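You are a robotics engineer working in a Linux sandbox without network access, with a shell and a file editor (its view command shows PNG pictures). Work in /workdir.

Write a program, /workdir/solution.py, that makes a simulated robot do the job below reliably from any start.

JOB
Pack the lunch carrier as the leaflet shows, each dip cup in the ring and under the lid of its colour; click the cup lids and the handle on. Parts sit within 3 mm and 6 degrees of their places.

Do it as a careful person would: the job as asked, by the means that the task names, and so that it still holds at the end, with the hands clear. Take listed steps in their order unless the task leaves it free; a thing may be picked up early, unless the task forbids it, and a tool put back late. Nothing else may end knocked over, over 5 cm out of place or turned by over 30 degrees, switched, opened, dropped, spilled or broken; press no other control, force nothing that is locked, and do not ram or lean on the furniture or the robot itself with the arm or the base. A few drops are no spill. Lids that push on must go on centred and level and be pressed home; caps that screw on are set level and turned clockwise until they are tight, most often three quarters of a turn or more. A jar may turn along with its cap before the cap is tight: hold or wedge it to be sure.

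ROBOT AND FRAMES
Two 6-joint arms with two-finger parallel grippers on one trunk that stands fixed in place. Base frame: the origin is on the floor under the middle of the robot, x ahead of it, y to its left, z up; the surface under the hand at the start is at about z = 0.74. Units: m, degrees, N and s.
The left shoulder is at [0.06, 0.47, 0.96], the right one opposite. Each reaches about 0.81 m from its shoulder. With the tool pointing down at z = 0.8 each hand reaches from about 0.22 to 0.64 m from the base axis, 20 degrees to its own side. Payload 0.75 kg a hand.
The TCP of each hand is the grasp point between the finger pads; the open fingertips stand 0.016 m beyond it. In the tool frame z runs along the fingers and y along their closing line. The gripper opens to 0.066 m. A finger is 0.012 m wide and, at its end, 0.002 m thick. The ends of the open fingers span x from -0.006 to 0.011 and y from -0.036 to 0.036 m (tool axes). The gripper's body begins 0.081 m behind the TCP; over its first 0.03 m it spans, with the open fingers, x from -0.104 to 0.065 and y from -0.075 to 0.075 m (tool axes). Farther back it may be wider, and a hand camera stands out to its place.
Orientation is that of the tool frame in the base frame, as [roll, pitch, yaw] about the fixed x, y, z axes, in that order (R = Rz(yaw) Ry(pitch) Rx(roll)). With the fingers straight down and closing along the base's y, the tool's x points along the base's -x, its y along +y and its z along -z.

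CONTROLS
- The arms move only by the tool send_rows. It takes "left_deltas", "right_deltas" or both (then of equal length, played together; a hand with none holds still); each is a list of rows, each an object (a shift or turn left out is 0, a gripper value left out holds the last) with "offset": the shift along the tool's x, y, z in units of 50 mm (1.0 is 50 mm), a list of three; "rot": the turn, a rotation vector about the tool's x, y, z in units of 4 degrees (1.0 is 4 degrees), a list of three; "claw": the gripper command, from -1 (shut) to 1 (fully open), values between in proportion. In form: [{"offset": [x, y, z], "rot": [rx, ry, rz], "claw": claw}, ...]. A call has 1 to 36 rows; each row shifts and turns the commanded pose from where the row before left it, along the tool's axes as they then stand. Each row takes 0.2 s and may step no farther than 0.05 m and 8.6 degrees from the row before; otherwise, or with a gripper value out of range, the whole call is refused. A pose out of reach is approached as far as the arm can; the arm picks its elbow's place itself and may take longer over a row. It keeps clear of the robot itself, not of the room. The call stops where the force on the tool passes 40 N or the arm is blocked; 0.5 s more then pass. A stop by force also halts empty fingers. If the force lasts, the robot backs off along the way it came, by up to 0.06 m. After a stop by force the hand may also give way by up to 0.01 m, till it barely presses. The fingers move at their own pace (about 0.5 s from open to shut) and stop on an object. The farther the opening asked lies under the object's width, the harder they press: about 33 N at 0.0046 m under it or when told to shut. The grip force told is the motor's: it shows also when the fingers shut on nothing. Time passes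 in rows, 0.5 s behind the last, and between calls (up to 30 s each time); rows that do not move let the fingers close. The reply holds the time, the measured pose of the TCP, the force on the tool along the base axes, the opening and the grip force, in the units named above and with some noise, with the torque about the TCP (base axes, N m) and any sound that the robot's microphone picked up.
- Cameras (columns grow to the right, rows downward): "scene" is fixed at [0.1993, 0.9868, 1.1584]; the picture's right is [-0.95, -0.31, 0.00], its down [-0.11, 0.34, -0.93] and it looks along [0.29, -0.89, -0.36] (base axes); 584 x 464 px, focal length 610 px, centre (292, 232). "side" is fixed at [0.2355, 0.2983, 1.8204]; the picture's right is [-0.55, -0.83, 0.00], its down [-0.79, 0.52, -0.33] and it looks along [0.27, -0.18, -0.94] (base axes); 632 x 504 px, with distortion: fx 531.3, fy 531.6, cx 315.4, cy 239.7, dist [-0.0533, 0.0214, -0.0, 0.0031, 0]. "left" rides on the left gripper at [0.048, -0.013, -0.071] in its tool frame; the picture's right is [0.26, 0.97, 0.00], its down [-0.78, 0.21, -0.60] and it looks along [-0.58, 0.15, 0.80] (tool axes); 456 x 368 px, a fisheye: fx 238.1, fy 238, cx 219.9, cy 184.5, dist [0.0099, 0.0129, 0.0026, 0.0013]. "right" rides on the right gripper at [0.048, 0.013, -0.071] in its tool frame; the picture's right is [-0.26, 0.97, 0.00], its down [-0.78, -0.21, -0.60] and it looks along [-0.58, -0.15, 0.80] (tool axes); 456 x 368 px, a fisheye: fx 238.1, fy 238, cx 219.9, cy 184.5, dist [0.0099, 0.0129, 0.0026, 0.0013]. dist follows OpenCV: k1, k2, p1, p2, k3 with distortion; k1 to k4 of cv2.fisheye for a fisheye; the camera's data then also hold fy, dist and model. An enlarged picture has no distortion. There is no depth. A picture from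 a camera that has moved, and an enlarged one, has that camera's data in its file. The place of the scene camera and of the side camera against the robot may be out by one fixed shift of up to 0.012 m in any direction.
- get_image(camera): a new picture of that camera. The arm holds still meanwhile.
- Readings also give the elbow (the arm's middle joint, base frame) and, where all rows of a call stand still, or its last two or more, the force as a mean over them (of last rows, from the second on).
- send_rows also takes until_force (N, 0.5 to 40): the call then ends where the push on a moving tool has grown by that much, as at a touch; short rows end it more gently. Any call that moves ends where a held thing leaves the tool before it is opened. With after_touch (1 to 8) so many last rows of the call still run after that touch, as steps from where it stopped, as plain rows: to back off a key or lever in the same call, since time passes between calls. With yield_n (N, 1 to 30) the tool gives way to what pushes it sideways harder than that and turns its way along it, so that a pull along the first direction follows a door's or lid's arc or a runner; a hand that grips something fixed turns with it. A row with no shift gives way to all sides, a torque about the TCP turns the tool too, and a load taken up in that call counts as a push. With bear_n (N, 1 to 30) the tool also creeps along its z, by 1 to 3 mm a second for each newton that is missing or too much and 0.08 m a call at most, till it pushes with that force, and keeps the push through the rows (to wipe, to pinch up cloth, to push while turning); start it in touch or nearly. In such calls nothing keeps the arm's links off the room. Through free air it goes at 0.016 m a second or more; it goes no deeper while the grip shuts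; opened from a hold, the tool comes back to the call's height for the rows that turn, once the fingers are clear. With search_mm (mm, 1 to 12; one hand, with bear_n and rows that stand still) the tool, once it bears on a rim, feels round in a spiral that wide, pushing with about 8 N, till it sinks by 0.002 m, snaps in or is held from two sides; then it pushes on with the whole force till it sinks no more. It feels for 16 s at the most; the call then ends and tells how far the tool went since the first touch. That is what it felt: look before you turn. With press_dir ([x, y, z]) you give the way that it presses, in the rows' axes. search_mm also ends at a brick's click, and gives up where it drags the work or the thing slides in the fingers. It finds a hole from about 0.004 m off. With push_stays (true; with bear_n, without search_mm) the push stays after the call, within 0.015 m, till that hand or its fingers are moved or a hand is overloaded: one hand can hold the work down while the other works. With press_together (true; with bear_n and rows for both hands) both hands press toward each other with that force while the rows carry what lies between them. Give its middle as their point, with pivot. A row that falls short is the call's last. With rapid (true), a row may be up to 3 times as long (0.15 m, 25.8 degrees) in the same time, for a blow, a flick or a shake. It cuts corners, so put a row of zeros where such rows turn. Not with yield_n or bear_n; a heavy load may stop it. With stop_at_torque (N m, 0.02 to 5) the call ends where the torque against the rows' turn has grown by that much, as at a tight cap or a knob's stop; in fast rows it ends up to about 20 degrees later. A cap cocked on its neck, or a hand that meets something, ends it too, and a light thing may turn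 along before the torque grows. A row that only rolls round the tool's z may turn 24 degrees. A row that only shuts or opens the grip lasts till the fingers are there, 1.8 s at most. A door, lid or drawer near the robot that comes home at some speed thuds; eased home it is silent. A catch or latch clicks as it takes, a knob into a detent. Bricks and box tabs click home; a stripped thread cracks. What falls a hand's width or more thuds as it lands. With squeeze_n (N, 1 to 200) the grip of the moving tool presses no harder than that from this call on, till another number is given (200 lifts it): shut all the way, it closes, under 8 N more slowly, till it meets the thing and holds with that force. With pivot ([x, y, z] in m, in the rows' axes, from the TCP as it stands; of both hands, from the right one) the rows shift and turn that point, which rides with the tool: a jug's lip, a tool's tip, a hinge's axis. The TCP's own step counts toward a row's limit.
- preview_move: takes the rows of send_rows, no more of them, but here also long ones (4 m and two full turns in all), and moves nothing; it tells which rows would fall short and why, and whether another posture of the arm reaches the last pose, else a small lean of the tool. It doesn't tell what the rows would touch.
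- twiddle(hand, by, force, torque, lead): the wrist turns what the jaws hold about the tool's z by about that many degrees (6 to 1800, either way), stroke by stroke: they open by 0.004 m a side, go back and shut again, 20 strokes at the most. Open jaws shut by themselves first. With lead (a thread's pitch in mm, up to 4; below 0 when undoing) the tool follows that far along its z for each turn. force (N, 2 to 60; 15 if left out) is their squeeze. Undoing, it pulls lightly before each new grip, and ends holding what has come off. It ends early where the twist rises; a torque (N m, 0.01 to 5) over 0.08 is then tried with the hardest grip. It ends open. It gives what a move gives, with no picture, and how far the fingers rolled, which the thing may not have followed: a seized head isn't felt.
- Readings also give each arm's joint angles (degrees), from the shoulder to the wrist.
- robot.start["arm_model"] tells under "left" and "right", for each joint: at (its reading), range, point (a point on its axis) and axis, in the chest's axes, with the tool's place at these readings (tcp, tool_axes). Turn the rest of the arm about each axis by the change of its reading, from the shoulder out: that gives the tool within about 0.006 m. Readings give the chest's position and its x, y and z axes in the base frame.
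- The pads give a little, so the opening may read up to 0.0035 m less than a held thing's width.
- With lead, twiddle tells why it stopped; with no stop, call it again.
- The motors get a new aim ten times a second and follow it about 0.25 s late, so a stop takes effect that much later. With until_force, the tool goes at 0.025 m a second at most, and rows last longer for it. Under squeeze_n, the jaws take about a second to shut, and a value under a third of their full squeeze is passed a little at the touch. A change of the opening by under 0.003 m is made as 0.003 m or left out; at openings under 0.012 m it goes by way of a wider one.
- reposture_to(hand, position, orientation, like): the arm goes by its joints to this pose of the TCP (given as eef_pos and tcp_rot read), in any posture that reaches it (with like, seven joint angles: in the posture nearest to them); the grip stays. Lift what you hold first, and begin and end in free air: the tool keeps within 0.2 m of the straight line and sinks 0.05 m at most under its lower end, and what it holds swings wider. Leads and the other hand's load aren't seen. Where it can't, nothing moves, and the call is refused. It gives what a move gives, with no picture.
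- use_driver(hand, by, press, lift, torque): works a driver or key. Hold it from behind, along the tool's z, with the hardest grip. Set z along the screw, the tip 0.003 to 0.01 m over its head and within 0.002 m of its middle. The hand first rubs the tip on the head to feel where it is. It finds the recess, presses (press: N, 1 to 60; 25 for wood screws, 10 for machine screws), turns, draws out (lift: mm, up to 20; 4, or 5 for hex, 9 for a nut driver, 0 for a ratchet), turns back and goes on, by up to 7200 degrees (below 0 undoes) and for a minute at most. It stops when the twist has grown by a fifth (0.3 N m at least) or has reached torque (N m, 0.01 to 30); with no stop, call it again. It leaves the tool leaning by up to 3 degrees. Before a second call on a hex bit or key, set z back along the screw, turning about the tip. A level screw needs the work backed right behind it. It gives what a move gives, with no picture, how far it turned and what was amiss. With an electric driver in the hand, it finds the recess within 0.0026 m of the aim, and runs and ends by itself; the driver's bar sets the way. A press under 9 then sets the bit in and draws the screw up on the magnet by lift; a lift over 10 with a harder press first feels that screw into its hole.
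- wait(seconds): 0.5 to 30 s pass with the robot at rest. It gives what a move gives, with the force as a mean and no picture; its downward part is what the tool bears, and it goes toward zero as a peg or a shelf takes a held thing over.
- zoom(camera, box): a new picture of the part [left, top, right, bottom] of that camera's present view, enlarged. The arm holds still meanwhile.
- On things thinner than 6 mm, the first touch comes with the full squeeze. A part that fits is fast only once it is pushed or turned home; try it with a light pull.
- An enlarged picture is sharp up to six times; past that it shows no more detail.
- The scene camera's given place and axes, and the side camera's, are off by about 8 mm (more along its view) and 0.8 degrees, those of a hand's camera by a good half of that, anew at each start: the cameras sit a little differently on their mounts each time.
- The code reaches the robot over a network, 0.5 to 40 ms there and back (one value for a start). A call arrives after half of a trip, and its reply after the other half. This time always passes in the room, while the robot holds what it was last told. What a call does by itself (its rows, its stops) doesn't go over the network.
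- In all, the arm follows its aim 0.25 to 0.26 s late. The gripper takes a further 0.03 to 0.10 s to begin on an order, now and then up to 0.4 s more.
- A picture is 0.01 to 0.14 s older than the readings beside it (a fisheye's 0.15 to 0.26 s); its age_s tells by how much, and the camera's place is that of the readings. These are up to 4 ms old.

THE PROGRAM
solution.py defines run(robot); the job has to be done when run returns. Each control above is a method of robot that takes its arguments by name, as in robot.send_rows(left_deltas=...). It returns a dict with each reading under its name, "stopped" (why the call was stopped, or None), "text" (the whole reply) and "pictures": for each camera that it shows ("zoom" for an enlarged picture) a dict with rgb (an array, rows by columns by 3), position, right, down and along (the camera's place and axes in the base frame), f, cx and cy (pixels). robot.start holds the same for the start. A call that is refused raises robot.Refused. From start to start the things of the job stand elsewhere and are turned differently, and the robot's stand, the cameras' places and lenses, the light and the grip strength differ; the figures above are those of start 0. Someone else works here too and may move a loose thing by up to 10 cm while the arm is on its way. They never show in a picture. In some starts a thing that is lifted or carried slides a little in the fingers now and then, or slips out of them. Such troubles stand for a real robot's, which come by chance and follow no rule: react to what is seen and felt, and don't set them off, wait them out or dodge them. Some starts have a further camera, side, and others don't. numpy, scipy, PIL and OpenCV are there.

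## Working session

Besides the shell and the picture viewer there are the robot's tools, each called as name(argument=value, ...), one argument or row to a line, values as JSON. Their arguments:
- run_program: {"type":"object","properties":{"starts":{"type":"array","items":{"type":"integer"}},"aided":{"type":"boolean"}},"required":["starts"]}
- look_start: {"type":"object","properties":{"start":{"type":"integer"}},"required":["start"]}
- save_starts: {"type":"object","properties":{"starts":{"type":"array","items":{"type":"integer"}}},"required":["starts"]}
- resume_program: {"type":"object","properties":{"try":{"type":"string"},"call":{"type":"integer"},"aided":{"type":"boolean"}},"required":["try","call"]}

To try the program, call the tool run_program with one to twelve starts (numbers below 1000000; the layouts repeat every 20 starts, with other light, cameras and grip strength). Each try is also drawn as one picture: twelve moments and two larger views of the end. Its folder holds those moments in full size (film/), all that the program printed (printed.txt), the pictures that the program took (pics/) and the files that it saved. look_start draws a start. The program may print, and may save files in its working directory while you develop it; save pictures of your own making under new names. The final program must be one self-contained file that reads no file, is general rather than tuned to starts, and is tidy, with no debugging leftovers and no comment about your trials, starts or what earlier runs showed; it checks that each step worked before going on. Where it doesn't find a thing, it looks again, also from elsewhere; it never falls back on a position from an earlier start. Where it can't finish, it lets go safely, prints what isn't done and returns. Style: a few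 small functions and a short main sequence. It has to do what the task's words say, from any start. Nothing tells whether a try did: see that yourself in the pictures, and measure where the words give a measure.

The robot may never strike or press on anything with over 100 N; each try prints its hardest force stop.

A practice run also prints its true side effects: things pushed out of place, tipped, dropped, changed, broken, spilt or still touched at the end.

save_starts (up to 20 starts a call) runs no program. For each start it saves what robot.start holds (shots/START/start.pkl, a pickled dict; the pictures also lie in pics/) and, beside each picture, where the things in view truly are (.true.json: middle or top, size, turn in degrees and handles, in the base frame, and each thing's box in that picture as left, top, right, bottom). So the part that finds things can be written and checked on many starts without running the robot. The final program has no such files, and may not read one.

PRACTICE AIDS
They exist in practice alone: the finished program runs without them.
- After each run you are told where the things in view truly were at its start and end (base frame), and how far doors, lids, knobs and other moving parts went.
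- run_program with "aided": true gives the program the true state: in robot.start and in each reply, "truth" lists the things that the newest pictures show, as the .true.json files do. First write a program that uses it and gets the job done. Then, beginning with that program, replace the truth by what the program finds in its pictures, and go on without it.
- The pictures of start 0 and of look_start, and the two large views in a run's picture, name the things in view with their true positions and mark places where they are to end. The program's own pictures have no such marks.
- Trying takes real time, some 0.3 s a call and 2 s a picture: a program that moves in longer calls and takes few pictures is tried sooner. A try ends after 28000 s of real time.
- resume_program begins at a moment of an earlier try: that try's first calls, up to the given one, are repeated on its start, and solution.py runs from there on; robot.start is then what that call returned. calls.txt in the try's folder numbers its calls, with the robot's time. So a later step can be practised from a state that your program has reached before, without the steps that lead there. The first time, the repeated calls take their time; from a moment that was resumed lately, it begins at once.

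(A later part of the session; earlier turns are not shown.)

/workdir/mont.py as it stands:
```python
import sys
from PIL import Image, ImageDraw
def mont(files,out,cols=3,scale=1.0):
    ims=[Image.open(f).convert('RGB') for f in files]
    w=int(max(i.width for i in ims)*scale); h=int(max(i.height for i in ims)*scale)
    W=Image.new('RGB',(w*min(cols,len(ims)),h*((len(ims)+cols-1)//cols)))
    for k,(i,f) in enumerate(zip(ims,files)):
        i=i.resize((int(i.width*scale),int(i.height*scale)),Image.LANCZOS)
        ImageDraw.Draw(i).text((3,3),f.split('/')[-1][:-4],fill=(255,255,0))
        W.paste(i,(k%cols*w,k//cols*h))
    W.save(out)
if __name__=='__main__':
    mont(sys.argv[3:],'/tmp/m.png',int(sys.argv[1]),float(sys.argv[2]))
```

```bash
cd /workdir/dev; cat a_geom.py b_shapes.py z_dbg.py; cat mk.sh lg.sh ctx.sh; ls /workdir; ls /workdir/runs 2>/dev/null | tail -15
```

```text
"""Pack the lunch carrier.

Every part is found by fitting its outline to the edges in the hand cameras' pictures. It is then
picked up, brought into line over its place while a camera watches both, lowered, and checked.
"""
from contextlib import suppress
from dataclasses import dataclass
from functools import partial
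from itertools import product, takewhile

import cv2
import numpy as np
from numpy.linalg import inv, norm
from scipy.spatial import cKDTree
from scipy.spatial.transform import Rotation

TABLE, TRAY = 0.74, 0.744                   # heights of the table top and of a tray's floor
POST, POST_TOP = 0.076, 0.168               # a post's distance from the frame's middle; its height
BASE, TIN_HEIGHT, RIM = 0.006, 0.05, 0.0626
TIN_FLOOR, RING, RING_CIRCLE = 0.007, 0.0074, 0.0337
EAR, PITCH, BAR = 0.0334, 0.045, 0.0522    # heights: a tin's ears, a stacked tin, the handle's bar
SEATS = {'blue tin': 0.007, 'red tin': 0.052, 'yellow tin': 0.097, 'lid': 0.142, 'handle': 0.153}
CAP_SEAT = 0.021
TIP = np.array([0.0034, 0, 0.016])          # between the fingertips, in the tool frame
OPEN = 0.066
UP = np.array([0, 0, 1.0])
DOWN = np.diag([-1.0, 1, -1, 1])            # tool pointing down, closing along y


class Failed(Exception):
    """A step did not work."""


class Lost(Failed):
    """The carrier is not seen where it stood."""


# ---------------------------------------------------------------- geometry

def shift(x=0.0, y=0.0, z=0.0):
    T = np.eye(4)
    T[:3, 3] = x, y, z
    return T


def turn(x=0.0, y=0.0, z=0.0):
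    """The pose turned by a rotation vector in degrees."""
    T = np.eye(4)
    T[:3, :3] = cv2.Rodrigues(np.radians([x, y, z]))[0]
    return T


def angles(T):
    """The rotation vector of a pose, in degrees."""
    return Rotation.from_matrix(T[:3, :3]).as_rotvec(degrees=True)


def turn_about(point, vector):
    return shift(*point) @ turn(*vector) @ shift(*-np.asarray(point))


def apply(T, points):
    return np.asarray(points) @ T[:3, :3].T + T[:3, 3]


def unit(v):
    return v / (norm(v, axis=-1, keepdims=True) + 1e-12)


def heading(v):
    return np.degrees(np.arctan2(v[1], v[0]))


def wrap(angle, period=360):
    return (angle + period / 2) % period - period / 2


def lean(T):
    """The rotation vector, in degrees, that would stand a pose upright."""
    return np.degrees(np.cross(T[:3, 2], UP))


# ---------------------------------------------------------------- outlines
# An outline takes the eye's place in the part's frame and gives the edges seen from there, as
# pieces (points, directions along the edge, directions out of the part, kind of contrast).

def circle(radius, z, count, x=0.0):
    a = (np.arange(count) + 0.5) * 2 * np.pi / count
    out = np.c_[np.cos(a), np.sin(a), 0 * a]
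    return out * radius + [x, 0, z], np.cross(UP, out), out


def segment(a, b, count, out):
    a, b = np.array(a, float), np.array(b, float)
    points = a + np.outer((np.arange(count) + 1) / (count + 1), b - a)
    return points, np.tile(unit(b - a), (count, 1)), np.tile(out, (count, 1))


def tube(points, along, radius, eye, kind):
    out = unit(np.cross(along, points - eye))
    return [(points + s * radius * out, along, s * out, kind) for s in (-1, 1)]


def cylinder(a, b, radius, eye, kind, count, ends=(0, 1), inner=False):
    """A cylinder's silhouette; with inner, also the edge between its side and its visible end."""
    a, b = np.array(a, float), np.array(b, float)
    axis = unit(b - a)
    side = eye - a - (eye - a) @ axis * axis
    front, across, limb = unit(side), np.cross(axis, unit(side)), radius / max(radius, norm(side))
    pieces = []
    for s in (-1, 1) if limb < 0.8 else ():
        out = front * limb + s * across * np.sqrt(1 - limb ** 2)
        steps = max(2, int(count * norm(b - a) / (2 * np.pi * max(radius, 0.008))))
        pieces.append((*segment(a + radius * out, b + radius * out, steps, out), kind))
    ring = circle(1, 0, count)[0]
    out, facing = ring[:, :2] @ [front, across], ring[:, 0] > limb
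    for middle, up in [((a, -axis), (b, axis))[i] for i in ends]:
        capped = (eye - middle) @ up > 0
        for seen, contrast in (facing != capped, kind), (facing & capped & inner, 'any'):
            pieces.append((middle + radius * out[seen], np.cross(axis, out[seen]), out[seen] + up, contrast))
    return pieces


def only(pieces, test):
    masks = [test(piece[0]) for piece in pieces]
    return [(p[m], along[m], out[m], kind) for (p, along, out, kind), m in zip(pieces, masks)]


def clear_of(eye, radius, low, high, solid=True):
    """A test for points not hidden from the eye by an upright cylinder, or by its wall alone."""
    def test(points):
        ray = points[:, None] + unit(eye - points)[:, None] * np.linspace(0.001, 0.16, 80)[:, None]
        r = np.hypot(ray[..., 0], ray[..., 1])
        return ~((r < radius) & (solid | (r > radius - 0.005)) & (ray[..., 2] > low) & (ray[..., 2] < high)).any(1)
    return test


def placed(outline, T, eye):
    """An outline as seen in another frame, in which its part has the pose T."""
    R = T[:3, :3].T
    return [(apply(T, p), along @ R, out @ R, kind) for p, along, out, kind in outline(apply(inv(T), eye))]


def finger_edges(gap, side, back=0.03):
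    """A finger's outer and inner edge, each from its tip to so far back."""
    tips = np.array([[0.0083, 0.0019, 0.016], [-0.0015, 0, 0.016]])
    slopes = np.array([[0.204, 0.436, -1], [-0.347, 0.097, -1]])
    return (np.stack([tips, tips + back * slopes], 1) + [0, gap / 2, 0]) * [1, side, 1]


def fingers_outline(eye):
    pieces = []
    for s in -1, 1:
        outer, inner = finger_edges(OPEN, s)
        pieces += [(*segment(*outer, 20, (1, 0.3 * s, 0)), 'dark'), (*segment(*inner, 20, (-1, -s, 0)), 'dark'),
                   (*segment(outer[0] - [0, 0.0019 * s, 0], inner[0], 8, (0, -s, 1)), 'dark')]
    return pieces


def tray_outline(eye):
    corners = [(-0.17, -0.155), (0.17, -0.155), (0.17, 0.155), (-0.17, 0.155)]
    return [(*segment((*a, 0.013), (*b, 0.013), 24, (*np.add(a, b), 0)), 'pale')
            for a, b in zip(corners, corners[1:] + corners[:1])]


def posts_outline(eye):
    pieces = []
    for x in -POST, POST:
        pieces += cylinder((x, 0, BASE), (x, 0, POST_TOP - 0.002), 0.003, eye, 'any', 14, ends=())
        pieces.append((*circle(0.0015, POST_TOP, 8, x), 'any'))
    return pieces


def disc_outline(eye):
    return [(*circle(0.0655, BASE, 90), 'pale')]


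def frame_outline(eye):
    pieces = only(disc_outline(eye), lambda p: abs(p[:, 1]) > 0.012)
    for s in -1, 1:
        corners = np.array([(0.066, -0.01, BASE), (0.085, -0.01, BASE), (0.085, 0.01, BASE), (0.066, 0.01, BASE)])
        corners[:, 0] *= s
        pieces += [(*segment(a, b, 6, np.cross(b - a, UP)), 'any') for a, b in zip(corners, corners[1:])]
    return pieces + posts_outline(eye)


def rim_outline(eye):
    return tube(*circle(RIM, 0.0486, 100)[:2], 0.0015, eye, 'dark')


def ears_outline(eye):
    pieces = []
    for x in -POST, POST:
        pieces += cylinder((x, 0, EAR), (x, 0, 0.0424), 0.00925, eye, 'any', 24, inner=True)
        pieces.append((*circle(0.006, 0.0424, 16, x), 'any'))
    return pieces


def tin_outline(colour, eye):
    wall = cylinder((0, 0, 0.0045), (0, 0, 0.046), 0.0636, eye, colour, 60, ends=(0,))
    return rim_outline(eye) + only(ears_outline(eye), clear_of(eye, 0.064, 0, TIN_HEIGHT)) + wall


def ring_outline(colour, eye):
    points, along, out = circle(0.01796, 0.0064, 48)
    foot = only([(*circle(0.0206, 0, 48), colour)], lambda p: p @ eye > 0.0103 * norm(eye[:2]) + 0.0004)
    return [(*circle(0.0206, RING, 48), colour), (points, along, -out, colour)] + foot


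def cup_outline(colour, eye):
    return cylinder((0, 0, 0.0008), (0, 0, 0.026), 0.01685, eye, colour, 60)


def cup_top_outline(colour, eye):
    return only(cup_outline(colour, eye), lambda p: p[:, 2] > 0.012) + only([(*circle(0.0165, 0.027, 60), 'any')], lambda p: p @ (eye * [1, 1, 0]) > 0)


def cap_outline(colour, eye):
    top = cylinder((0, 0, 0), (0, 0, 0.0105), 0.0188, eye, colour, 60, ends=(1,), inner=True)[-2:]
    return top + cylinder((0, 0, 0.0003), (0, 0, 0.009), 0.0197, eye, colour, 60, ends=(0,))


def lid_outline(eye):
    return (cylinder((0, 0, 0.005), (0, 0, 0.0075), 0.064, eye, 'blue', 100)
            + cylinder((0, 0, 0.0215), (0, 0, 0.0294), 0.0119, eye, 'dark', 30))


def stack_outline(packed, eye):
    """The frame with these tins, and perhaps the lid, packed into it."""
    if not packed:
        return frame_outline(eye)
    top = SEATS[packed[:3][-1]] + PITCH
    pieces = only(posts_outline(eye), lambda p: (p[:, 2] > top) | ((top - p[:, 2]) % PITCH > 0.02))
    for name in packed[:-1]:
        pieces += placed(ears_outline, shift(z=SEATS[name]), eye)
    return only(pieces, clear_of(eye, 0.064, 0, top + 0.005)) + placed(PARTS[packed[-1]].outline, shift(z=SEATS[packed[-1]]), eye)


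def handle_outline(eye):
    pieces = cylinder((-0.0361, 0, BAR), (0.0361, 0, BAR), 0.00894, eye, 'wood', 36)
    bend, radius = np.linspace(0, np.pi / 2, 7), 0.01585
    wire = np.r_[np.linspace((0.04, 0, BAR), (0.057, 0, BAR), 6),
                 np.c_[POST - radius * (1 - np.sin(bend)), 0 * bend, BAR - radius * (1 - np.cos(bend))],
                 np.linspace((POST, 0, 0.033), (POST, 0, 0.026), 3)]
    for s in -1, 1:
        points = wire * [s, 1, 1]
        pieces += tube(points, unit(np.gradient(points, axis=0)), 0.003, eye, 'any')
        pieces += cylinder((s * POST, 0, 0), (s * POST, 0, 0.02135), 0.00894, eye, 'any', 24, inner=True)
    return pieces




# ================= development harness
import pickle,time,sys,traceback,os
np.set_printoptions(precision=1,suppress=True,linewidth=220)
TRUE={'left tray':'rice and adobo tray','right tray':'carrier lid tray','frame':'carrier frame','lid':'carrier lid','handle':'carrier handle','blue tin':'blue rice tin','red tin':'red adobo tin','yellow tin':'yellow dip tin',**{c+' cup':c+' dip cup' for c in COLOURS},**{c+' cap':c+' cup lid' for c in COLOURS}}
class Dbg: calls=0; t=0; n=0; fits=[]; truth={}; out=None; cur=None
def log(*a):
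    if Dbg.out is None: Dbg.out=open('log.txt','w')
    _pr(f'[{Dbg.calls} {Dbg.t:.0f}s]',*a,file=Dbg.out,flush=True)
class Rob:
    def __init__(s,r): s.r=r; s.start=r.start; s.Refused=r.Refused
    def __getattr__(s,k):
        def f(**kw):
            Dbg.calls+=1; r=getattr(s.r,k)(**kw); Dbg.t=r.get('t',Dbg.t)
            for t in r.get('truth',[]): Dbg.truth[t['name']]=t
            for key in r:
                if ('sound' in key or 'heard' in key) and r[key]: log('   SOUND',key,repr(r[key]))
            if 'heard' in r['text']: log('   HEARD',r['text'][r['text'].index('heard'):][:100])
            for key in r:
                if 'reach' in key: log('   SHORT',r[key])
            if k=='reposture_to': log('   ANCHOR')
            if r.get('stopped'): log('   STOPPED',r['stopped'])
            if Dbg.n<0: log(r['text'])
            return r
        return f
def pz(T): return f'{T[:3,3]*1e3} yaw {heading(T[:,0]):.1f} lean {lean(T)[:2]}'
def tru(name):
    t=Dbg.truth.get(TRUE.get(name))
    return f"| true {np.array(t['centre'])*1e3} yaw {t['yaw']} tilt {t['tilt']} foot {t['foot_top_z']}" if t else ''
def caller(skip=('locate','refine','fit','_fit','_locate','_refine','_move','settle','travel','f','wrapper')):
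    f=sys._getframe(2); names=[]
    while f and len(names)<2:
        if f.f_code.co_name not in skip: names.append(f)
        f=f.f_back
    return names
_f=View.fit
_l=View.locate; _r=View.refine
def _locate(self,outline,poses,*a,**k): return _fit(self,outline,poses[0],_l(self,outline,poses,*a,**k))
def _refine(self,outline,T,*a,**k): return _fit(self,outline,T,_r(self,outline,T,*a,**k))
def _fit(self,outline,T,r):
    c=caller(); loc=c[0].f_locals
    name=loc.get('name') or getattr(loc.get('arm'),'load',None) or ''
    if c[0].f_code.co_name=='see_past': name='frame' if c[1].f_code.co_name=='watch' else name.replace('cup','ring').replace('cap','cup')
    Dbg.n+=1
    log(f'  fit#{Dbg.n} {c[0].f_code.co_name}<{c[1].f_code.co_name} {name} q {r[1]:.2f} {pz(r[0])} moved {(r[0][:3,3]-T[:3,3])*1e3} sd {np.sqrt(np.diag(r[2]))[:3]*1e3}',tru(name))
    im=self.picture['rgb'].copy(); im[self.free==0]=im[self.free==0]//2+np.uint8([0,0,50])
    for k,_,px,n in self.trace(outline,r[0]):
        for p in px:
            if abs(p).max()<3000: cv2.circle(im,tuple(int(v) for v in np.round(p*16)),12,(0,255,255),-1,cv2.LINE_AA,4)
    cv2.putText(im,f'{Dbg.n} {c[0].f_code.co_name} {name} {r[1]:.2f}',(3,14),0,.5,(255,0,255),1,cv2.LINE_AA)
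    cv2.imwrite(f'f{Dbg.n:04d}.jpg',im[...,::-1],[1,88])
    Dbg.fits.append(dict(n=Dbg.n,call=Dbg.calls,who=c[0].f_code.co_name,name=name,pose=self.pose,free=np.packbits(self.free),T0=T,T=r[0],q=r[1],cov=r[2],pic={k:v for k,v in self.picture.items() if k!='rgb'},jpg=cv2.imencode('.jpg',self.picture['rgb'],[1,95])[1]))
    return r
View.locate=_locate; View.refine=_refine
_m=Arm.move; Dbg.moves=[]
def _move(self,T,*a,**k):
    q0=self.joints(self.read)
    try: _m(self,T,*a,**k)
    finally:
        Dbg.moves.append(dict(arm=self.side,load=self.load,a=a,k=k,q0=q0,goal=self.joints(self.as_read(T)),cmd=self.command is not None and self.joints(self.command),q=self.joints(self.read),side=Dbg.side,call=Dbg.calls))
        c=caller(); log(f' move {self.side[0]} {c[0].f_code.co_name} to {T[:3,3]*1e3} miss {(self.pose[:3,3]-T[:3,3])*1e3} {norm(angles(inv(T)@self.pose)):.1f}deg q {self.joints(self.read)[3:].round()} F {self.force} gap {self.gap*1e3:.1f}')
Arm.move=_move
_g=Arm.grip
def _grip(self,*a,**k): _g(self,*a,**k); log(f' grip {self.side[0]} {a} gap {self.gap*1e3:.1f} force',self.reply[self.side+'_gripper_force'])
Arm.grip=_grip
_p=plan
def plan(bench,name,goals,*a):
    t=time.process_time(); w=_p(bench,name,goals,*a); Dbg.cur=name
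    log(f'plan {name} {time.process_time()-t:.1f}s',w and f'{w[0].side} start {pz(w[2])} axis {w[3][:3,2].round(2).tolist()} goal {pz(w[4])} clear {clearance(w[2]@w[3],PARTS[name].width+.016,obstacles(bench,name,*a[1:]))*1e3:.0f} {clearance(w[4]@w[3],PARTS[name].width+.007,obstacles(bench,name,*a[1:]))*1e3:.0f}'); return w
_s=Arm.send; Dbg.wr=[]
def _send(self,*a,**k):
    f=sys._getframe(1); Dbg.side=f.f_locals.get('side')
    try: _s(self,*a,**k)
    finally:
        if self.command is not None: Dbg.wr.append(dict(arm=self.side,load=self.load,cmd=self.joints(self.command),q=self.joints(self.read),F=self.force,M=np.array(self.reply[self.side+'_ft_torque']),who=f.f_code.co_name))
        if f.f_code.co_name=='press': t=f.f_locals['touch']; log('   PRESS',(self.pose[:3,3]-t[:3,3])*1e3,angles(self.pose@inv(t)),'F',self.force,tru(Dbg.cur))
Arm.send=_send
_st=descend
def descend(arm,eye,goal,height,*a,**k):
    m=_st(arm,eye,goal,height,*a,**k); log(f'   MISS {arm.load} h {height*1e3:.0f}',m[:3,3]*1e3,angles(m)); return m
_cf=confirm
def confirm(bench,eye,name,goal,within):
    try: _cf(bench,eye,name,goal,within)
    finally:
        if name in bench.places: miss=inv(goal)@bench.places[name]; log('CONFIRM',name,miss[:3,3]*1e3,angles(miss),f'proud {proud(name,miss)*1e3:.1f}')
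_h=hollow
def hollow(view,name,T):
    part=PARTS[name]
    rings=[apply(T,circle(part.radius-inward,part.height,60)[0]) for inward in np.arange(0.0022,0.007,0.0004)]
    r=_h(view,name,T); log('HOLLOW',name,r,np.percentile(np.ptp(view.sample(view.layers['dark'],view.project(rings)),axis=0),[50,80,95])*100,tru(name)); return r
def save(bench,k):
    pickle.dump(dict(ver=1,calls=Dbg.calls,places=bench.places,stack=bench.stack,homes=bench.homes,k=k,arms=[{a:v for a,v in arm.__dict__.items() if a not in('robot','wide','reply')}|{'pic':arm.wide.picture} for arm in bench.arms]),open(f'state{k}.pkl','wb'))
def restore(robot,f):
    S=pickle.load(open(f,'rb')); bench=Bench.__new__(Bench); bench.places,bench.stack=S['places'],S['stack']; arms=[]; bench.homes=S.get('homes',{}); bench.upset=set(); 
    for d in S['arms']:
        a=Arm.__new__(Arm); a.__dict__.update(d); a.robot=robot; a.clicked=False; a.mount=None; a.friction=d.get('friction',np.array([0.15, 1.0, 0.45, 0.15, 0.2, 0.2])); a.wide=View(d['pic'],np.eye(4)); a.reply=robot.start; arms.append(a)
        if not S.get('ver'): a.command=None; a.sag,a.friction=np.array([[0, 1.25, -0.6, 0, 0.35, 0], [0.15, 0.95, 0.5, 0.15, 0.25, 0.2]])
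    bench.left,bench.right=bench.arms=tuple(arms); bench.finders={n:bench.right if n in RIGHT_FIRST else bench.left for n in PARTS}; Dbg.calls=S['calls']; return bench,S['k']
_pr=print
def print(*a): _pr(*a); log('PRINT',*a, traceback.format_exc().splitlines()[-8:-1:3] if sys.exc_info()[0] else '')
def run(robot):
    robot=Rob(robot); bench,first=restore(robot,RESUME) if RESUME else (Bench(robot),0)
    try:
        for k,(step,*args) in enumerate([(Bench.survey,)]+[(s,n) for n,s in STEPS.items()]):
            if k<first: continue
            if k>=LAST: k-=1; break
            log(f'STEP {k}',step.__name__,args,f'cpu {time.process_time():.0f}'); save(bench,k)
            if not attempt(bench,step,*args): print('NOT DONE',k,args); break
        save(bench,k+1)
        if LAST==99: attempt(bench,recover)
        if 'extra' in globals(): extra(bench)
        log('END')
    except Exception as e:
        log('ERROR',traceback.format_exc()); print('step',k,repr(e))
    pickle.dump(Dbg.wr,open('wr.pkl','wb')); pickle.dump(Dbg.moves,open('moves.pkl','wb')); pickle.dump(Dbg.fits,open('fits.pkl','wb'))
#!/bin/bash
# mk.sh [state file|None] [last step]
cd /workdir/dev; cat a_geom.py b_shapes.py c_view.py d_arm.py e_world.py f_plan.py g_steps.py z_dbg.py $3 > ../solution.py
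if [ -n "$1" ] && [ "$1" != None ]; then echo "RESUME='/workdir/runs/$1'" >> ../solution.py; python -c "import pickle;print('call',pickle.load(open('/workdir/runs/$1','rb'))['calls'])"; else echo "RESUME=None" >> ../solution.py; fi
echo "LAST=${2:-99}" >> ../solution.py; cd /tmp; python -c "import sys;sys.path.insert(0,'/workdir');import solution"
#!/bin/bash
# lg.sh RUN [grep pattern] : compact log
grep -E "${2:-.}" /workdir/runs/$1/log.txt | sed -E 's/ sd \[[^]]*\]//; s/ +/ /g; s/\[ /[/g; s/ \]/]/g' | cut -c1-${W:-200}
#!/bin/bash
# ctx.sh RUN pattern before after [max lines]
W=260 /workdir/dev/lg.sh $1 | grep -v "move . \(park\|hover\|find\)\| grip " | sed -E 's/ q \[[^]]*\] F/ F/; s/ moved \[[^]]*\]//; s/ foot.*//; s/^\[([0-9]+) [0-9]+s\]/\1/; s/ gap [0-9.]+$//' | grep -m${5:-1} -B$3 -A$4 -E "$2" | cut -c1-150
dev
mont.py
pics
runs
shots
solution.py
start0
047_start81
047_start82
047_start83
048_start14
048_start29
048_start48
048_start49
048_start53
048_start56
048_start6
048_start66
048_start72
048_start77
048_start82
048_start83
```

```bash
cd /workdir/dev; cat ../runs/048_start72/printed.txt | tail -20; ./ctx.sh 048_start72 "PRINT" 30 120 1 | head -170
```

```text
Trouble: the yellow cup has moved.
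Trouble: the left arm stopped: stopped in row 3 (left hand): the held thing left the tool; the commanded pose is now the measured one.
Trouble: the yellow cup is not where it fell.
Trouble: the yellow cup is not where it fell.
Trouble: the yellow cup cannot be turned.
Trouble: the yellow cup is not where it fell.
Trouble: the yellow cup is not where it fell.
Trouble: the yellow cup cannot be turned.
NOT DONE 6 ['yellow cup']
316 move l pick_up to [629.7 273.9 816.7] miss [0.5 2.2 1.1] 0.0deg F [-15.8 5.4 3.2]
318 fit#82 pick_up<fetch red cup q 0.86 [652.5 268.2 742.2] yaw -15.0 lean [0.1 0.] | true [649. 258. 757.] yaw 17.0 tilt 0
319 move l pick_up to [639.4 271.8 795.] miss [0.4 -0.3 0.6] 0.1deg F [-16.9 6.6 4.5]
320 move l pick_up to [649.2 269.1 772.2] miss [0. 0.7 -0.2] 0.6deg F [-17.3 6.6 4.]
322 move l pick_up to [651. 268.2 813.] miss [-3.1 1.4 -12.8] 1.1deg F [0.6 1.1 -5.8]
323 move l convey to [647.9 269.6 840.2] miss [-1.1 0.4 -5.8] 0.6deg F [1.2 -0.9 -7.]
324 move l convey to [646.8 270. 860.2] miss [-0.8 0.7 -1.1] 0.5deg F [-2.6 0.7 -6.9]
325 move l convey to [509.3 163.1 859.6] miss [-1.3 0.4 -2.] 0.7deg F [15.2 -7.9 -3.5]
326 move l convey to [509.3 163.1 980.2] miss [1. 0.5 2.2] 0.4deg F [-0.7 -0.4 -7.4]
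327 move l convey to [372.5 55.6 980.2] miss [0.1 -0.6 5.] 0.7deg F [-14.2 13.5 -4.8]
328 move l convey to [372.5 55.6 946.5] miss [0.6 1. 0.3] 0.1deg F [2. -3.2 4.2]
329 fit#83 track<centre_on red cup q 0.82 [371.7 55.5 916.9] yaw -134.6 lean [-0.8 -1.5] | true [366. 49. 922.] yaw -102.0 tilt 1
330 fit#84 see_past<centre_on red ring q 0.85 [372.6 52.7 851.3] yaw -134.6 lean [0.1 -0.1] 
331 move l descend to [373.2 54.2 909.2] miss [-0.8 0.7 -2.] 0.5deg F [2.9 -2.6 5.2]
332 fit#85 track<descend red cup q 0.80 [371.6 53.4 877.2] yaw -134.4 lean [-0.2 -0.4] | true [365. 47. 883.] yaw -102.0 tilt 1
332 MISS red cup h 28 [0.2 -1.2 -2.1] [-0.4 -0.2 0.2]
333 fit#86 see_past<centre_on red ring q 0.84 [372.8 52.7 850.7] yaw -134.6 lean [0.1 -0.1] 
334 move l descend to [373.3 54.2 890.7] miss [0.7 0.6 -1.2] 0.3deg F [2.7 -2.3 4.8]
335 fit#87 track<descend red cup q 0.73 [373.5 53.5 859.5] yaw -134.4 lean [-0.3 -0.1] | true [367. 47. 866.] yaw -102.0 tilt 1
335 MISS red cup h 10 [-1.1 -0.1 -1.1] [-0.3 0.2 0.1]
336 move l centre_on to [373.2 54.1 883.6] miss [-0.3 0.2 0.9] 0.4deg F [3.5 -2.3 4.6]
338 fit#88 track<centre_on red cup q 0.75 [371.5 51.5 852.4] yaw -134.6 lean [-0.1 -0.5] | true [365. 46. 859.] yaw -102.0 tilt 0
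340 move l let_go to [384.9 68.8 926.9] miss [-0.4 -2.7 1.] 0.4deg F [0.6 -1.3 -6.4]
341 fit#89 confirm<confirm red cup q 0.81 [369.4 50.1 849.7] yaw -134.6 lean [-0.2 -0.2] | true [365. 46. 858.] yaw -102.0 tilt 0
341 CONFIRM red cup [4.2 -0.6 -1.] [-0.3 0. 0.] proud -0.9
341 STEP 6 seat_cup ['yellow cup'] cpu 102
341 plan yellow cup 0.2s left start [407. 216.8 744.] yaw -30.0 lean [-0. -0.] axis [0.21, 0.0, -0.98] goal [397.9 106.5 845.6] yaw 93.4 lean [-0. 0.]
346 fit#90 examine<pick_up yellow cup q 0.86 [411.4 222.4 742.6] yaw -30.0 lean [0.2 0.7] | true [436. 223. 757.] yaw 56.0 tilt 0
347 move l pick_up to [402.1 227.7 821.8] miss [0.8 -1.1 0.5] 0.2deg F [2.1 -2.7 5.2]
349 fit#91 pick_up<fetch yellow cup q 0.16 [411.3 221.8 742.] yaw -30.0 lean [-0. 0.] | true [436. 223. 757.] yaw 56.0 tilt 0
349 PRINT Trouble: the yellow cup has moved. [" arm, goal = fetch(bench, name, goals, 0.07, colour + ' ring', colour + ' cup')", ' pick_up(bench, *way
351 move l let_go to [393. 233.2 869.2] miss [0.9 -0.6 0.] 0.5deg F [-1. 0.2 -7.3]
354 ANCHOR
355 ANCHOR
359 fit#92 examine<scan yellow cup q 0.86 [436.6 226.1 743.8] yaw -0.0 lean [0. -0.1] | true [436. 223. 757.] yaw 56.0 tilt 0
363 fit#93 <genexpr><inspect q 0.85 [437.3 229.7 744.5] yaw 14.6 lean [-0.1 0.5] 
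363 fit#94 <genexpr><inspect q 0.49 [429.4 228.1 747.6] yaw -168.2 lean [12.4 -55.9] 
363 HOLLOW yellow cup True [53.4 75.2 77.4] | true [436. 223. 757.] yaw 56.0 tilt 0
363 plan yellow cup 0.1s left start [437.3 229.7 744.5] yaw -45.4 lean [-0.1 0.5] axis [0.21, 0.0, -0.98] goal [397.9 106.5 845.6] yaw 93.4 lean [-0. 
368 fit#95 examine<pick_up yellow cup q 0.86 [439. 230.4 743.1] yaw -45.7 lean [0.4 0.4] | true [436. 223. 757.] yaw 56.0 tilt 0
369 move l pick_up to [431.6 238.1 822.3] miss [-1.1 1.7 -1.5] 0.7deg F [-9. 4.6 2.5]
371 fit#96 pick_up<fetch yellow cup q 0.86 [438.5 231. 744.4] yaw -45.7 lean [0.1 0.] | true [436. 223. 757.] yaw 56.0 tilt 0
372 move l pick_up to [434.9 234.8 799.2] miss [2.1 -2.4 1.3] 0.2deg F [-10. 6.7 3.8]
373 move l pick_up to [438.5 231. 774.7] miss [0.4 -0.2 0.4] 0.1deg F [-8.9 7.1 4.6]
375 move l pick_up to [439.6 228.9 815.2] miss [-1.5 0.2 -3.4] 0.8deg F [-1.4 1.3 -7.7]
376 STOPPED stopped in row 3 (left hand): the held thing left the tool; the commanded pose is now the measured one
376 move l convey to [438.1 229.1 851.8] miss [-0.6 -0.4 0.8] 0.3deg F [-1.3 -0.4 -1.1]
376 PRINT Trouble: the left arm stopped: stopped in row 3 (left hand): the held thing left the tool; the commanded pose is now the measured one. [' se
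377 ANCHOR
380 ANCHOR
381 move l let_go to [430.6 236. 901.6] miss [-1.1 0.9 -0.] 0.4deg F [-1.4 -0.2 -7.1]
384 ANCHOR
388 fit#97 examine<scan red cap q 0.74 [512.1 204.3 740.7] yaw 0.0 lean [0.1 0.9] | true [509. 201. 749.] yaw -86.0 tilt 0
389 fit#98 examine<scan yellow cup q 0.79 [364.8 196.7 758.4] yaw -178.6 lean [1.4 -57.2] | true [377. 194. 761.] yaw -88.0 tilt 90
390 fit#99 examine<scan yellow cap q 0.76 [501.3 278.1 740.2] yaw -0.0 lean [-0.4 1.] | true [498. 274. 749.] yaw 165.0 tilt 0
391 fit#100 examine<scan green cup q 0.66 [390.4 273.6 771.3] yaw -0.6 lean [-3.4 10.5] | true [565. 235. 757.] yaw -90.0 tilt 0
392 fit#101 examine<scan green cup q 0.84 [567.2 239.2 742.4] yaw -0.0 lean [-0. 0.6] | true [565. 235. 757.] yaw -90.0 tilt 0
393 fit#102 examine<scan green cap q 0.63 [399.9 276.6 742.] yaw -0.0 lean [-1.3 1.9] | true [398. 272. 749.] yaw -15.0 tilt 0
398 fit#103 examine<scan lid q 0.77 [593.2 -211.9 740.3] yaw 0.0 lean [-0.1 -0.6] | true [592. -217. 759.] yaw 0.0 tilt 0
401 fit#104 examine<scan handle q 0.70 [474.5 -334.1 743.4] yaw -0.2 lean [-0.2 -0.3] | true [475. -340. 775.] yaw 0.0 tilt 0
406 fit#105 <genexpr><inspect q 0.46 [383. 203.1 731.8] yaw 1.5 lean [-1.3 0.2] 
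406 fit#106 <genexpr><inspect q 0.60 [368.6 202. 753.3] yaw 1.6 lean [1.6 -57.3] 
406 PRINT Trouble: the yellow cup is not where it fell. [' File "solution.py", line 1413, in take_stock', ' File "solution.py", line 1259, in stand_up
408 move l let_go to [387.1 194.6 884.9] miss [-1.3 -0.4 -5.5] 0.9deg F [-1. 0.4 -7.2]
411 ANCHOR
412 ANCHOR
416 fit#107 examine<scan yellow cup q 0.78 [364.3 196.6 758.5] yaw -178.5 lean [1.4 -57.2] | true [377. 194. 761.] yaw -88.0 tilt 90
420 fit#108 <genexpr><inspect q 0.51 [381.7 203.2 737.4] yaw 0.8 lean [-2.4 2.4] 
420 fit#109 <genexpr><inspect q 0.58 [368.8 202.3 752.9] yaw 0.8 lean [1. -57.3] 
420 PRINT Trouble: the yellow cup is not where it fell. [' File "solution.py", line 1413, in take_stock', ' File "solution.py", line 1259, in stand_up
422 move l let_go to [386.1 193.9 887.7] miss [-0.6 0.4 -4.9] 0.9deg F [-0.9 1.2 -8.]
425 ANCHOR
426 ANCHOR
430 fit#110 examine<scan yellow cup q 0.78 [364.5 196.7 759.3] yaw -178.8 lean [1.4 -57.2] | true [377. 194. 761.] yaw -88.0 tilt 90
434 fit#111 <genexpr><inspect q 0.49 [383.9 204.2 726.3] yaw 1.3 lean [-2.3 -0.4] 
434 fit#112 <genexpr><inspect q 0.64 [368.4 202.6 750.9] yaw 0.9 lean [1.1 -57.3] 
434 plan yellow cup 2.1s None
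434 plan yellow cup 1.4s None
434 plan yellow cup 2.6s None
434 PRINT Trouble: the yellow cup cannot be turned. [' File "solution.py", line 1413, in take_stock', ' File "solution.py", line 1262, in stand_up', "
436 move l let_go to [385.5 192.1 883.8] miss [-1.4 0.7 -3.8] 0.5deg F [-2.4 0.6 -7.]
439 ANCHOR
440 ANCHOR
444 fit#113 examine<scan red cap q 0.73 [511.9 204.7 741.4] yaw 0.0 lean [0.2 0.8] | true [509. 201. 749.] yaw -86.0 tilt 0
445 fit#114 examine<scan yellow cup q 0.77 [364.7 196.9 758.9] yaw -178.7 lean [1.5 -57.2] | true [377. 194. 761.] yaw -88.0 tilt 90
446 fit#115 examine<scan yellow cap q 0.75 [501.4 278.3 740.4] yaw -0.0 lean [-0.4 1.] | true [498. 274. 749.] yaw 165.0 tilt 0
447 fit#116 examine<scan green cup q 0.69 [390.8 273.9 769.8] yaw -1.1 lean [-3.6 9.8] | true [565. 235. 757.] yaw -90.0 tilt 0
448 fit#117 examine<scan green cup q 0.85 [567.2 239.3 742.5] yaw 0.0 lean [0. 0.2] | true [565. 235. 757.] yaw -90.0 tilt 0
449 fit#118 examine<scan green cap q 0.64 [399.9 276.5 742.2] yaw 0.0 lean [-0.3 1.7] | true [398. 272. 749.] yaw -15.0 tilt 0
454 fit#119 examine<scan lid q 0.77 [593.2 -211.3 740.8] yaw 0.0 lean [-0.2 -0.5] | true [592. -217. 759.] yaw 0.0 tilt 0
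457 fit#120 examine<scan handle q 0.70 [474.4 -334. 743.1] yaw -0.2 lean [-0.2 -0.4] | true [475. -340. 775.] yaw 0.0 tilt 0
462 fit#121 <genexpr><inspect q 0.49 [381.4 202.4 736.6] yaw 1.5 lean [-1. 0.1] 
462 fit#122 <genexpr><inspect q 0.60 [368.9 201.6 752.9] yaw 1.2 lean [1.2 -57.3] 
462 PRINT Trouble: the yellow cup is not where it fell. [' File "solution.py", line 1413, in take_stock', ' File "solution.py", line 1259, in stand_up
464 move l let_go to [386.3 195.6 887.8] miss [-0. 0.7 -7.] 0.8deg F [0.6 -0.9 -7.2]
467 ANCHOR
468 ANCHOR
472 fit#123 examine<scan yellow cup q 0.79 [364.8 196.9 758.5] yaw -178.4 lean [1.6 -57.2] | true [377. 194. 761.] yaw -88.0 tilt 90
476 fit#124 <genexpr><inspect q 0.50 [381.7 202.9 738.] yaw 1.6 lean [-2.7 1.5] 
476 fit#125 <genexpr><inspect q 0.60 [369.3 201.8 752.9] yaw 40.8 lean [1.2 -57.3] 
476 PRINT Trouble: the yellow cup is not where it fell. [' File "solution.py", line 1413, in take_stock', ' File "solution.py", line 1259, in stand_up
478 move l let_go to [387. 192.5 886.1] miss [-0.6 0.5 -6.5] 0.8deg F [-1.1 1.4 -7.4]
481 ANCHOR
482 ANCHOR
486 fit#126 examine<scan yellow cup q 0.78 [364.9 196.6 758.8] yaw -178.4 lean [1.5 -57.2] | true [377. 194. 761.] yaw -88.0 tilt 90
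490 fit#127 <genexpr><inspect q 0.43 [383.1 202.5 734.6] yaw 1.4 lean [-1.1 0.1] 
490 fit#128 <genexpr><inspect q 0.62 [369. 201.6 753.3] yaw 1.4 lean [1.4 -57.3] 
490 plan yellow cup 3.1s None
490 plan yellow cup 1.0s None
490 plan yellow cup 2.0s None
490 PRINT Trouble: the yellow cup cannot be turned. [' File "solution.py", line 1413, in take_stock', ' File "solution.py", line 1262, in stand_up', "
490 PRINT NOT DONE 6 ['yellow cup'] 
492 move l let_go to [385.8 193.7 885.1] miss [0.7 -1. -4.4] 0.7deg F [-0.8 1.1 -8.5]
495 ANCHOR
496 ANCHOR
496 END
```

```bash
cd /workdir/runs/048_start72; python ../../mont.py 3 1 f0098.jpg f0105.jpg f0106.jpg f0112.jpg f0100.jpg f0096.jpg; ls; ls film; tail -5 calls.txt
```

```text
calls.txt
f0001.jpg
f0002.jpg
f0003.jpg
f0004.jpg
f0005.jpg
f0006.jpg
f0007.jpg
f0008.jpg
f0009.jpg
f0010.jpg
f0011.jpg
f0012.jpg
f0013.jpg
f0014.jpg
f0015.jpg
f0016.jpg
f0017.jpg
f0018.jpg
f0019.jpg
f0020.jpg
f0021.jpg
f0022.jpg
f0023.jpg
f0024.jpg
f0025.jpg
f0026.jpg
f0027.jpg
f0028.jpg
f0029.jpg
f0030.jpg
f0031.jpg
f0032.jpg
f0033.jpg
f0034.jpg
f0035.jpg
f0036.jpg
f0037.jpg
f0038.jpg
f0039.jpg
f0040.jpg
f0041.jpg
f0042.jpg
f0043.jpg
f0044.jpg
f0045.jpg
f0046.jpg
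f0047.jpg
f0048.jpg
f0049.jpg
f0050.jpg
f0051.jpg
f0052.jpg
f0053.jpg
f0054.jpg
f0055.jpg
f0056.jpg
f0057.jpg
f0058.jpg
f0059.jpg
f0060.jpg
f0061.jpg
f0062.jpg
f0063.jpg
f0064.jpg
f0065.jpg
f0066.jpg
f0067.jpg
f0068.jpg
f0069.jpg
f0070.jpg
f0071.jpg
f0072.jpg
f0073.jpg
f0074.jpg
f0075.jpg
f0076.jpg
f0077.jpg
f0078.jpg
f0079.jpg
f0080.jpg
f0081.jpg
f0082.jpg
f0083.jpg
f0084.jpg
f0085.jpg
f0086.jpg
f0087.jpg
f0088.jpg
f0089.jpg
f0090.jpg
f0091.jpg
f0092.jpg
f0093.jpg
f0094.jpg
f0095.jpg
f0096.jpg
f0097.jpg
f0098.jpg
f0099.jpg
f0100.jpg
f0101.jpg
f0102.jpg
f0103.jpg
f0104.jpg
f0105.jpg
f0106.jpg
f0107.jpg
f0108.jpg
f0109.jpg
f0110.jpg
f0111.jpg
f0112.jpg
f0113.jpg
f0114.jpg
f0115.jpg
f0116.jpg
f0117.jpg
f0118.jpg
f0119.jpg
f0120.jpg
f0121.jpg
f0122.jpg
f0123.jpg
f0124.jpg
f0125.jpg
f0126.jpg
f0127.jpg
f0128.jpg
film
film.png
fits.pkl
log.txt
moves.pkl
pics
printed.txt
solution.py
state0.pkl
state1.pkl
state2.pkl
state3.pkl
state4.pkl
state5.pkl
state6.pkl
state7.pkl
wr.pkl
00_0s.png
01_23s.png
02_67s.png
03_95s.png
04_127s.png
05_173s.png
06_236s.png
07_300s.png
08_374s.png
09_464s.png
10_609s.png
11_732s.png
492 726.2 s send_rows
493 727.9 s send_rows
494 730.3 s send_rows
495 731.0 s reposture_to
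496 731.7 s reposture_to
```

View /tmp/m.png

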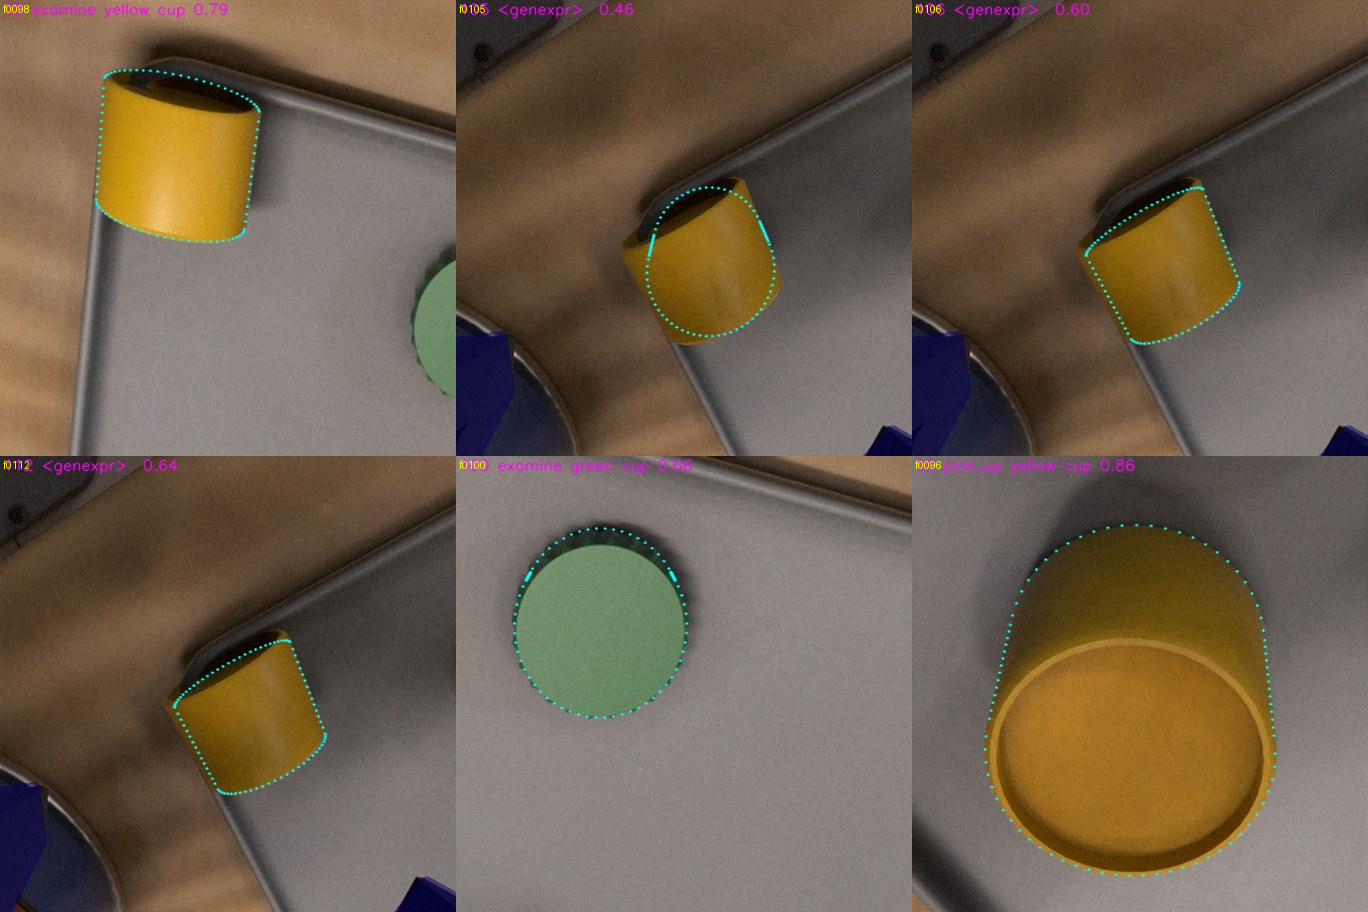

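```bash
cd /workdir/runs; for d in 03[5-9]_* 04*; do [ -f $d/log.txt ] || continue; grep -A1 "STOPPED.*left the tool" $d/log.txt | grep " move " | sed -E 's/ miss.*//' | while read l; do n=$(echo $l | sed -E 's/^\[([0-9]+) .*/\1/'); p=$(awk -v n=$n '{gsub(/\[/,"",$1); if ($1+0<=n && $3=="plan") p=$4" "$5} END{print p}' $d/log.txt); echo "$d $p | $l | $(tail -1 $d/printed.txt | cut -c1-40)"; done; done; cat /tmp/p1.py
```

```text
036_start14 yellow tin | [240 395s]  move l lower_on to [ 319.3  -62.6 1020. ] | Trouble: the left arm stopped: stopped i
038_start24 frame 0.2s | [166 282s]  move l set_down to [301.6  85.8 878.6] | NOT DONE 10 ['green cap']
038_start34 yellow tin | [237 391s]  move l pick_up to [ 341.3 -110.4  825.4] | Trouble: the left arm stopped: stopped i
039_start29 lid 0.3s | [508 797s]  move r lower_on to [ 553.6  -97.8 1020. ] | Trouble: the right arm stopped: stopped 
040_start44 handle 2.1s | [974 1554s]  move r set_down to [ 437.6 -235.  1020. ] | NOT DONE 12 ['handle']
040_start48 red cup | [270 448s]  move l pick_up to [571.  300.2 816.2] | Trouble: the left arm stopped: stopped i
040_start49 red cap | [415 665s]  move l centre_on to [ 449.6  338.6 1020. ] | NOT DONE 8 ['red cap']
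045_start53 lid 0.3s | [556 877s]  move r pick_up to [559.4 -96.3 810.2] | Trouble: the right arm stopped: stopped 
045_start56 yellow tin | [239 406s]  move r pick_up to [ 395.1 -182.5  830.9] | Trouble: the lid does not slip into plac
046_start63 yellow tin | [255 429s]  move r lower_on to [ 275.  -131.6 1020. ] | Trouble: the right arm stopped: stopped 
046_start66 green cap | [153 271s]  move l set_down to [495.4 195.3 807.9] | Trouble: the left arm stopped: stopped i
047_start72 frame 0.2s | [190 316s]  move l set_down to [ 323.6   75.5 1020. ] | NOT DONE 1 ['frame']
047_start74 lid 0.4s | [487 762s]  move r lower_on to [ 555.5 -101.3 1020. ] | Trouble: the right arm stopped: stopped 
047_start77 red tin | [251 440s]  move l lower_on to [ 446.   431.9 1020. ] | Trouble: the yellow cap is not where it 
047_start77 green cup | [409 694s]  move l centre_on to [ 459.9  265.8 1020. ] | Trouble: the yellow cap is not where it 
047_start82 yellow tin | [252 422s]  move l lower_on to [ 371.2  -73.2 1020. ] | NOT DONE 4 ['yellow tin']
047_start83 red tin | [221 350s]  move l pick_up to [446.1 433.1 833. ] | Trouble: the lid does not sit well.
048_start72 yellow cup | [376 580s]  move l convey to [438.1 229.1 851.8] | NOT DONE 6 ['yellow cup']
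048_start77 handle 0.4s | [581 871s]  move r pick_up to [ 375.4 -288.9  848.3] | Trouble: the right arm stopped: stopped 
048_start82 red cup | [309 500s]  move l pick_up to [720.9 445.7 814.3] | Trouble: the right arm stopped: stopped 
048_start82 lid 0.3s | [567 857s]  move r pick_up to [605.3 -95.1 817.5] | Trouble: the right arm stopped: stopped 
import sys,pickle; sys.path.insert(0,'/workdir')
import os; os.chdir('/tmp')
import solution as S
from solution import *
class R: start={}; Refused=Exception
for run,st in (('040_start49',5),('040_start49',1),('040_start43',5),('040_start44',1),('040_start45',8)):
  for name in ['red cap','green cup']:
    bench,k=restore(R,f'/workdir/runs/{run}/state{st}.pkl')
    if name in bench.stack: continue
    part=PARTS[name]; bench.places[name]=bench.places[name]@upturned(part.height)
    for i in range(3):
        t=time.time(); arm=min(bench.arms,key=lambda a:norm(bench.places[name][:3,3]-a.shoulder))
        try: w=plan_turn(bench,arm,name)
        except Failed as e: print(run,st,e); break
        print(run,st,name,w[0].side,pz(w[2]),'->',pz(w[4]),w[4][2,2].round(1),f'{time.time()-t:.0f}s'); bench.places[name]=w[4]
        if not fallen(w[4]): break
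```

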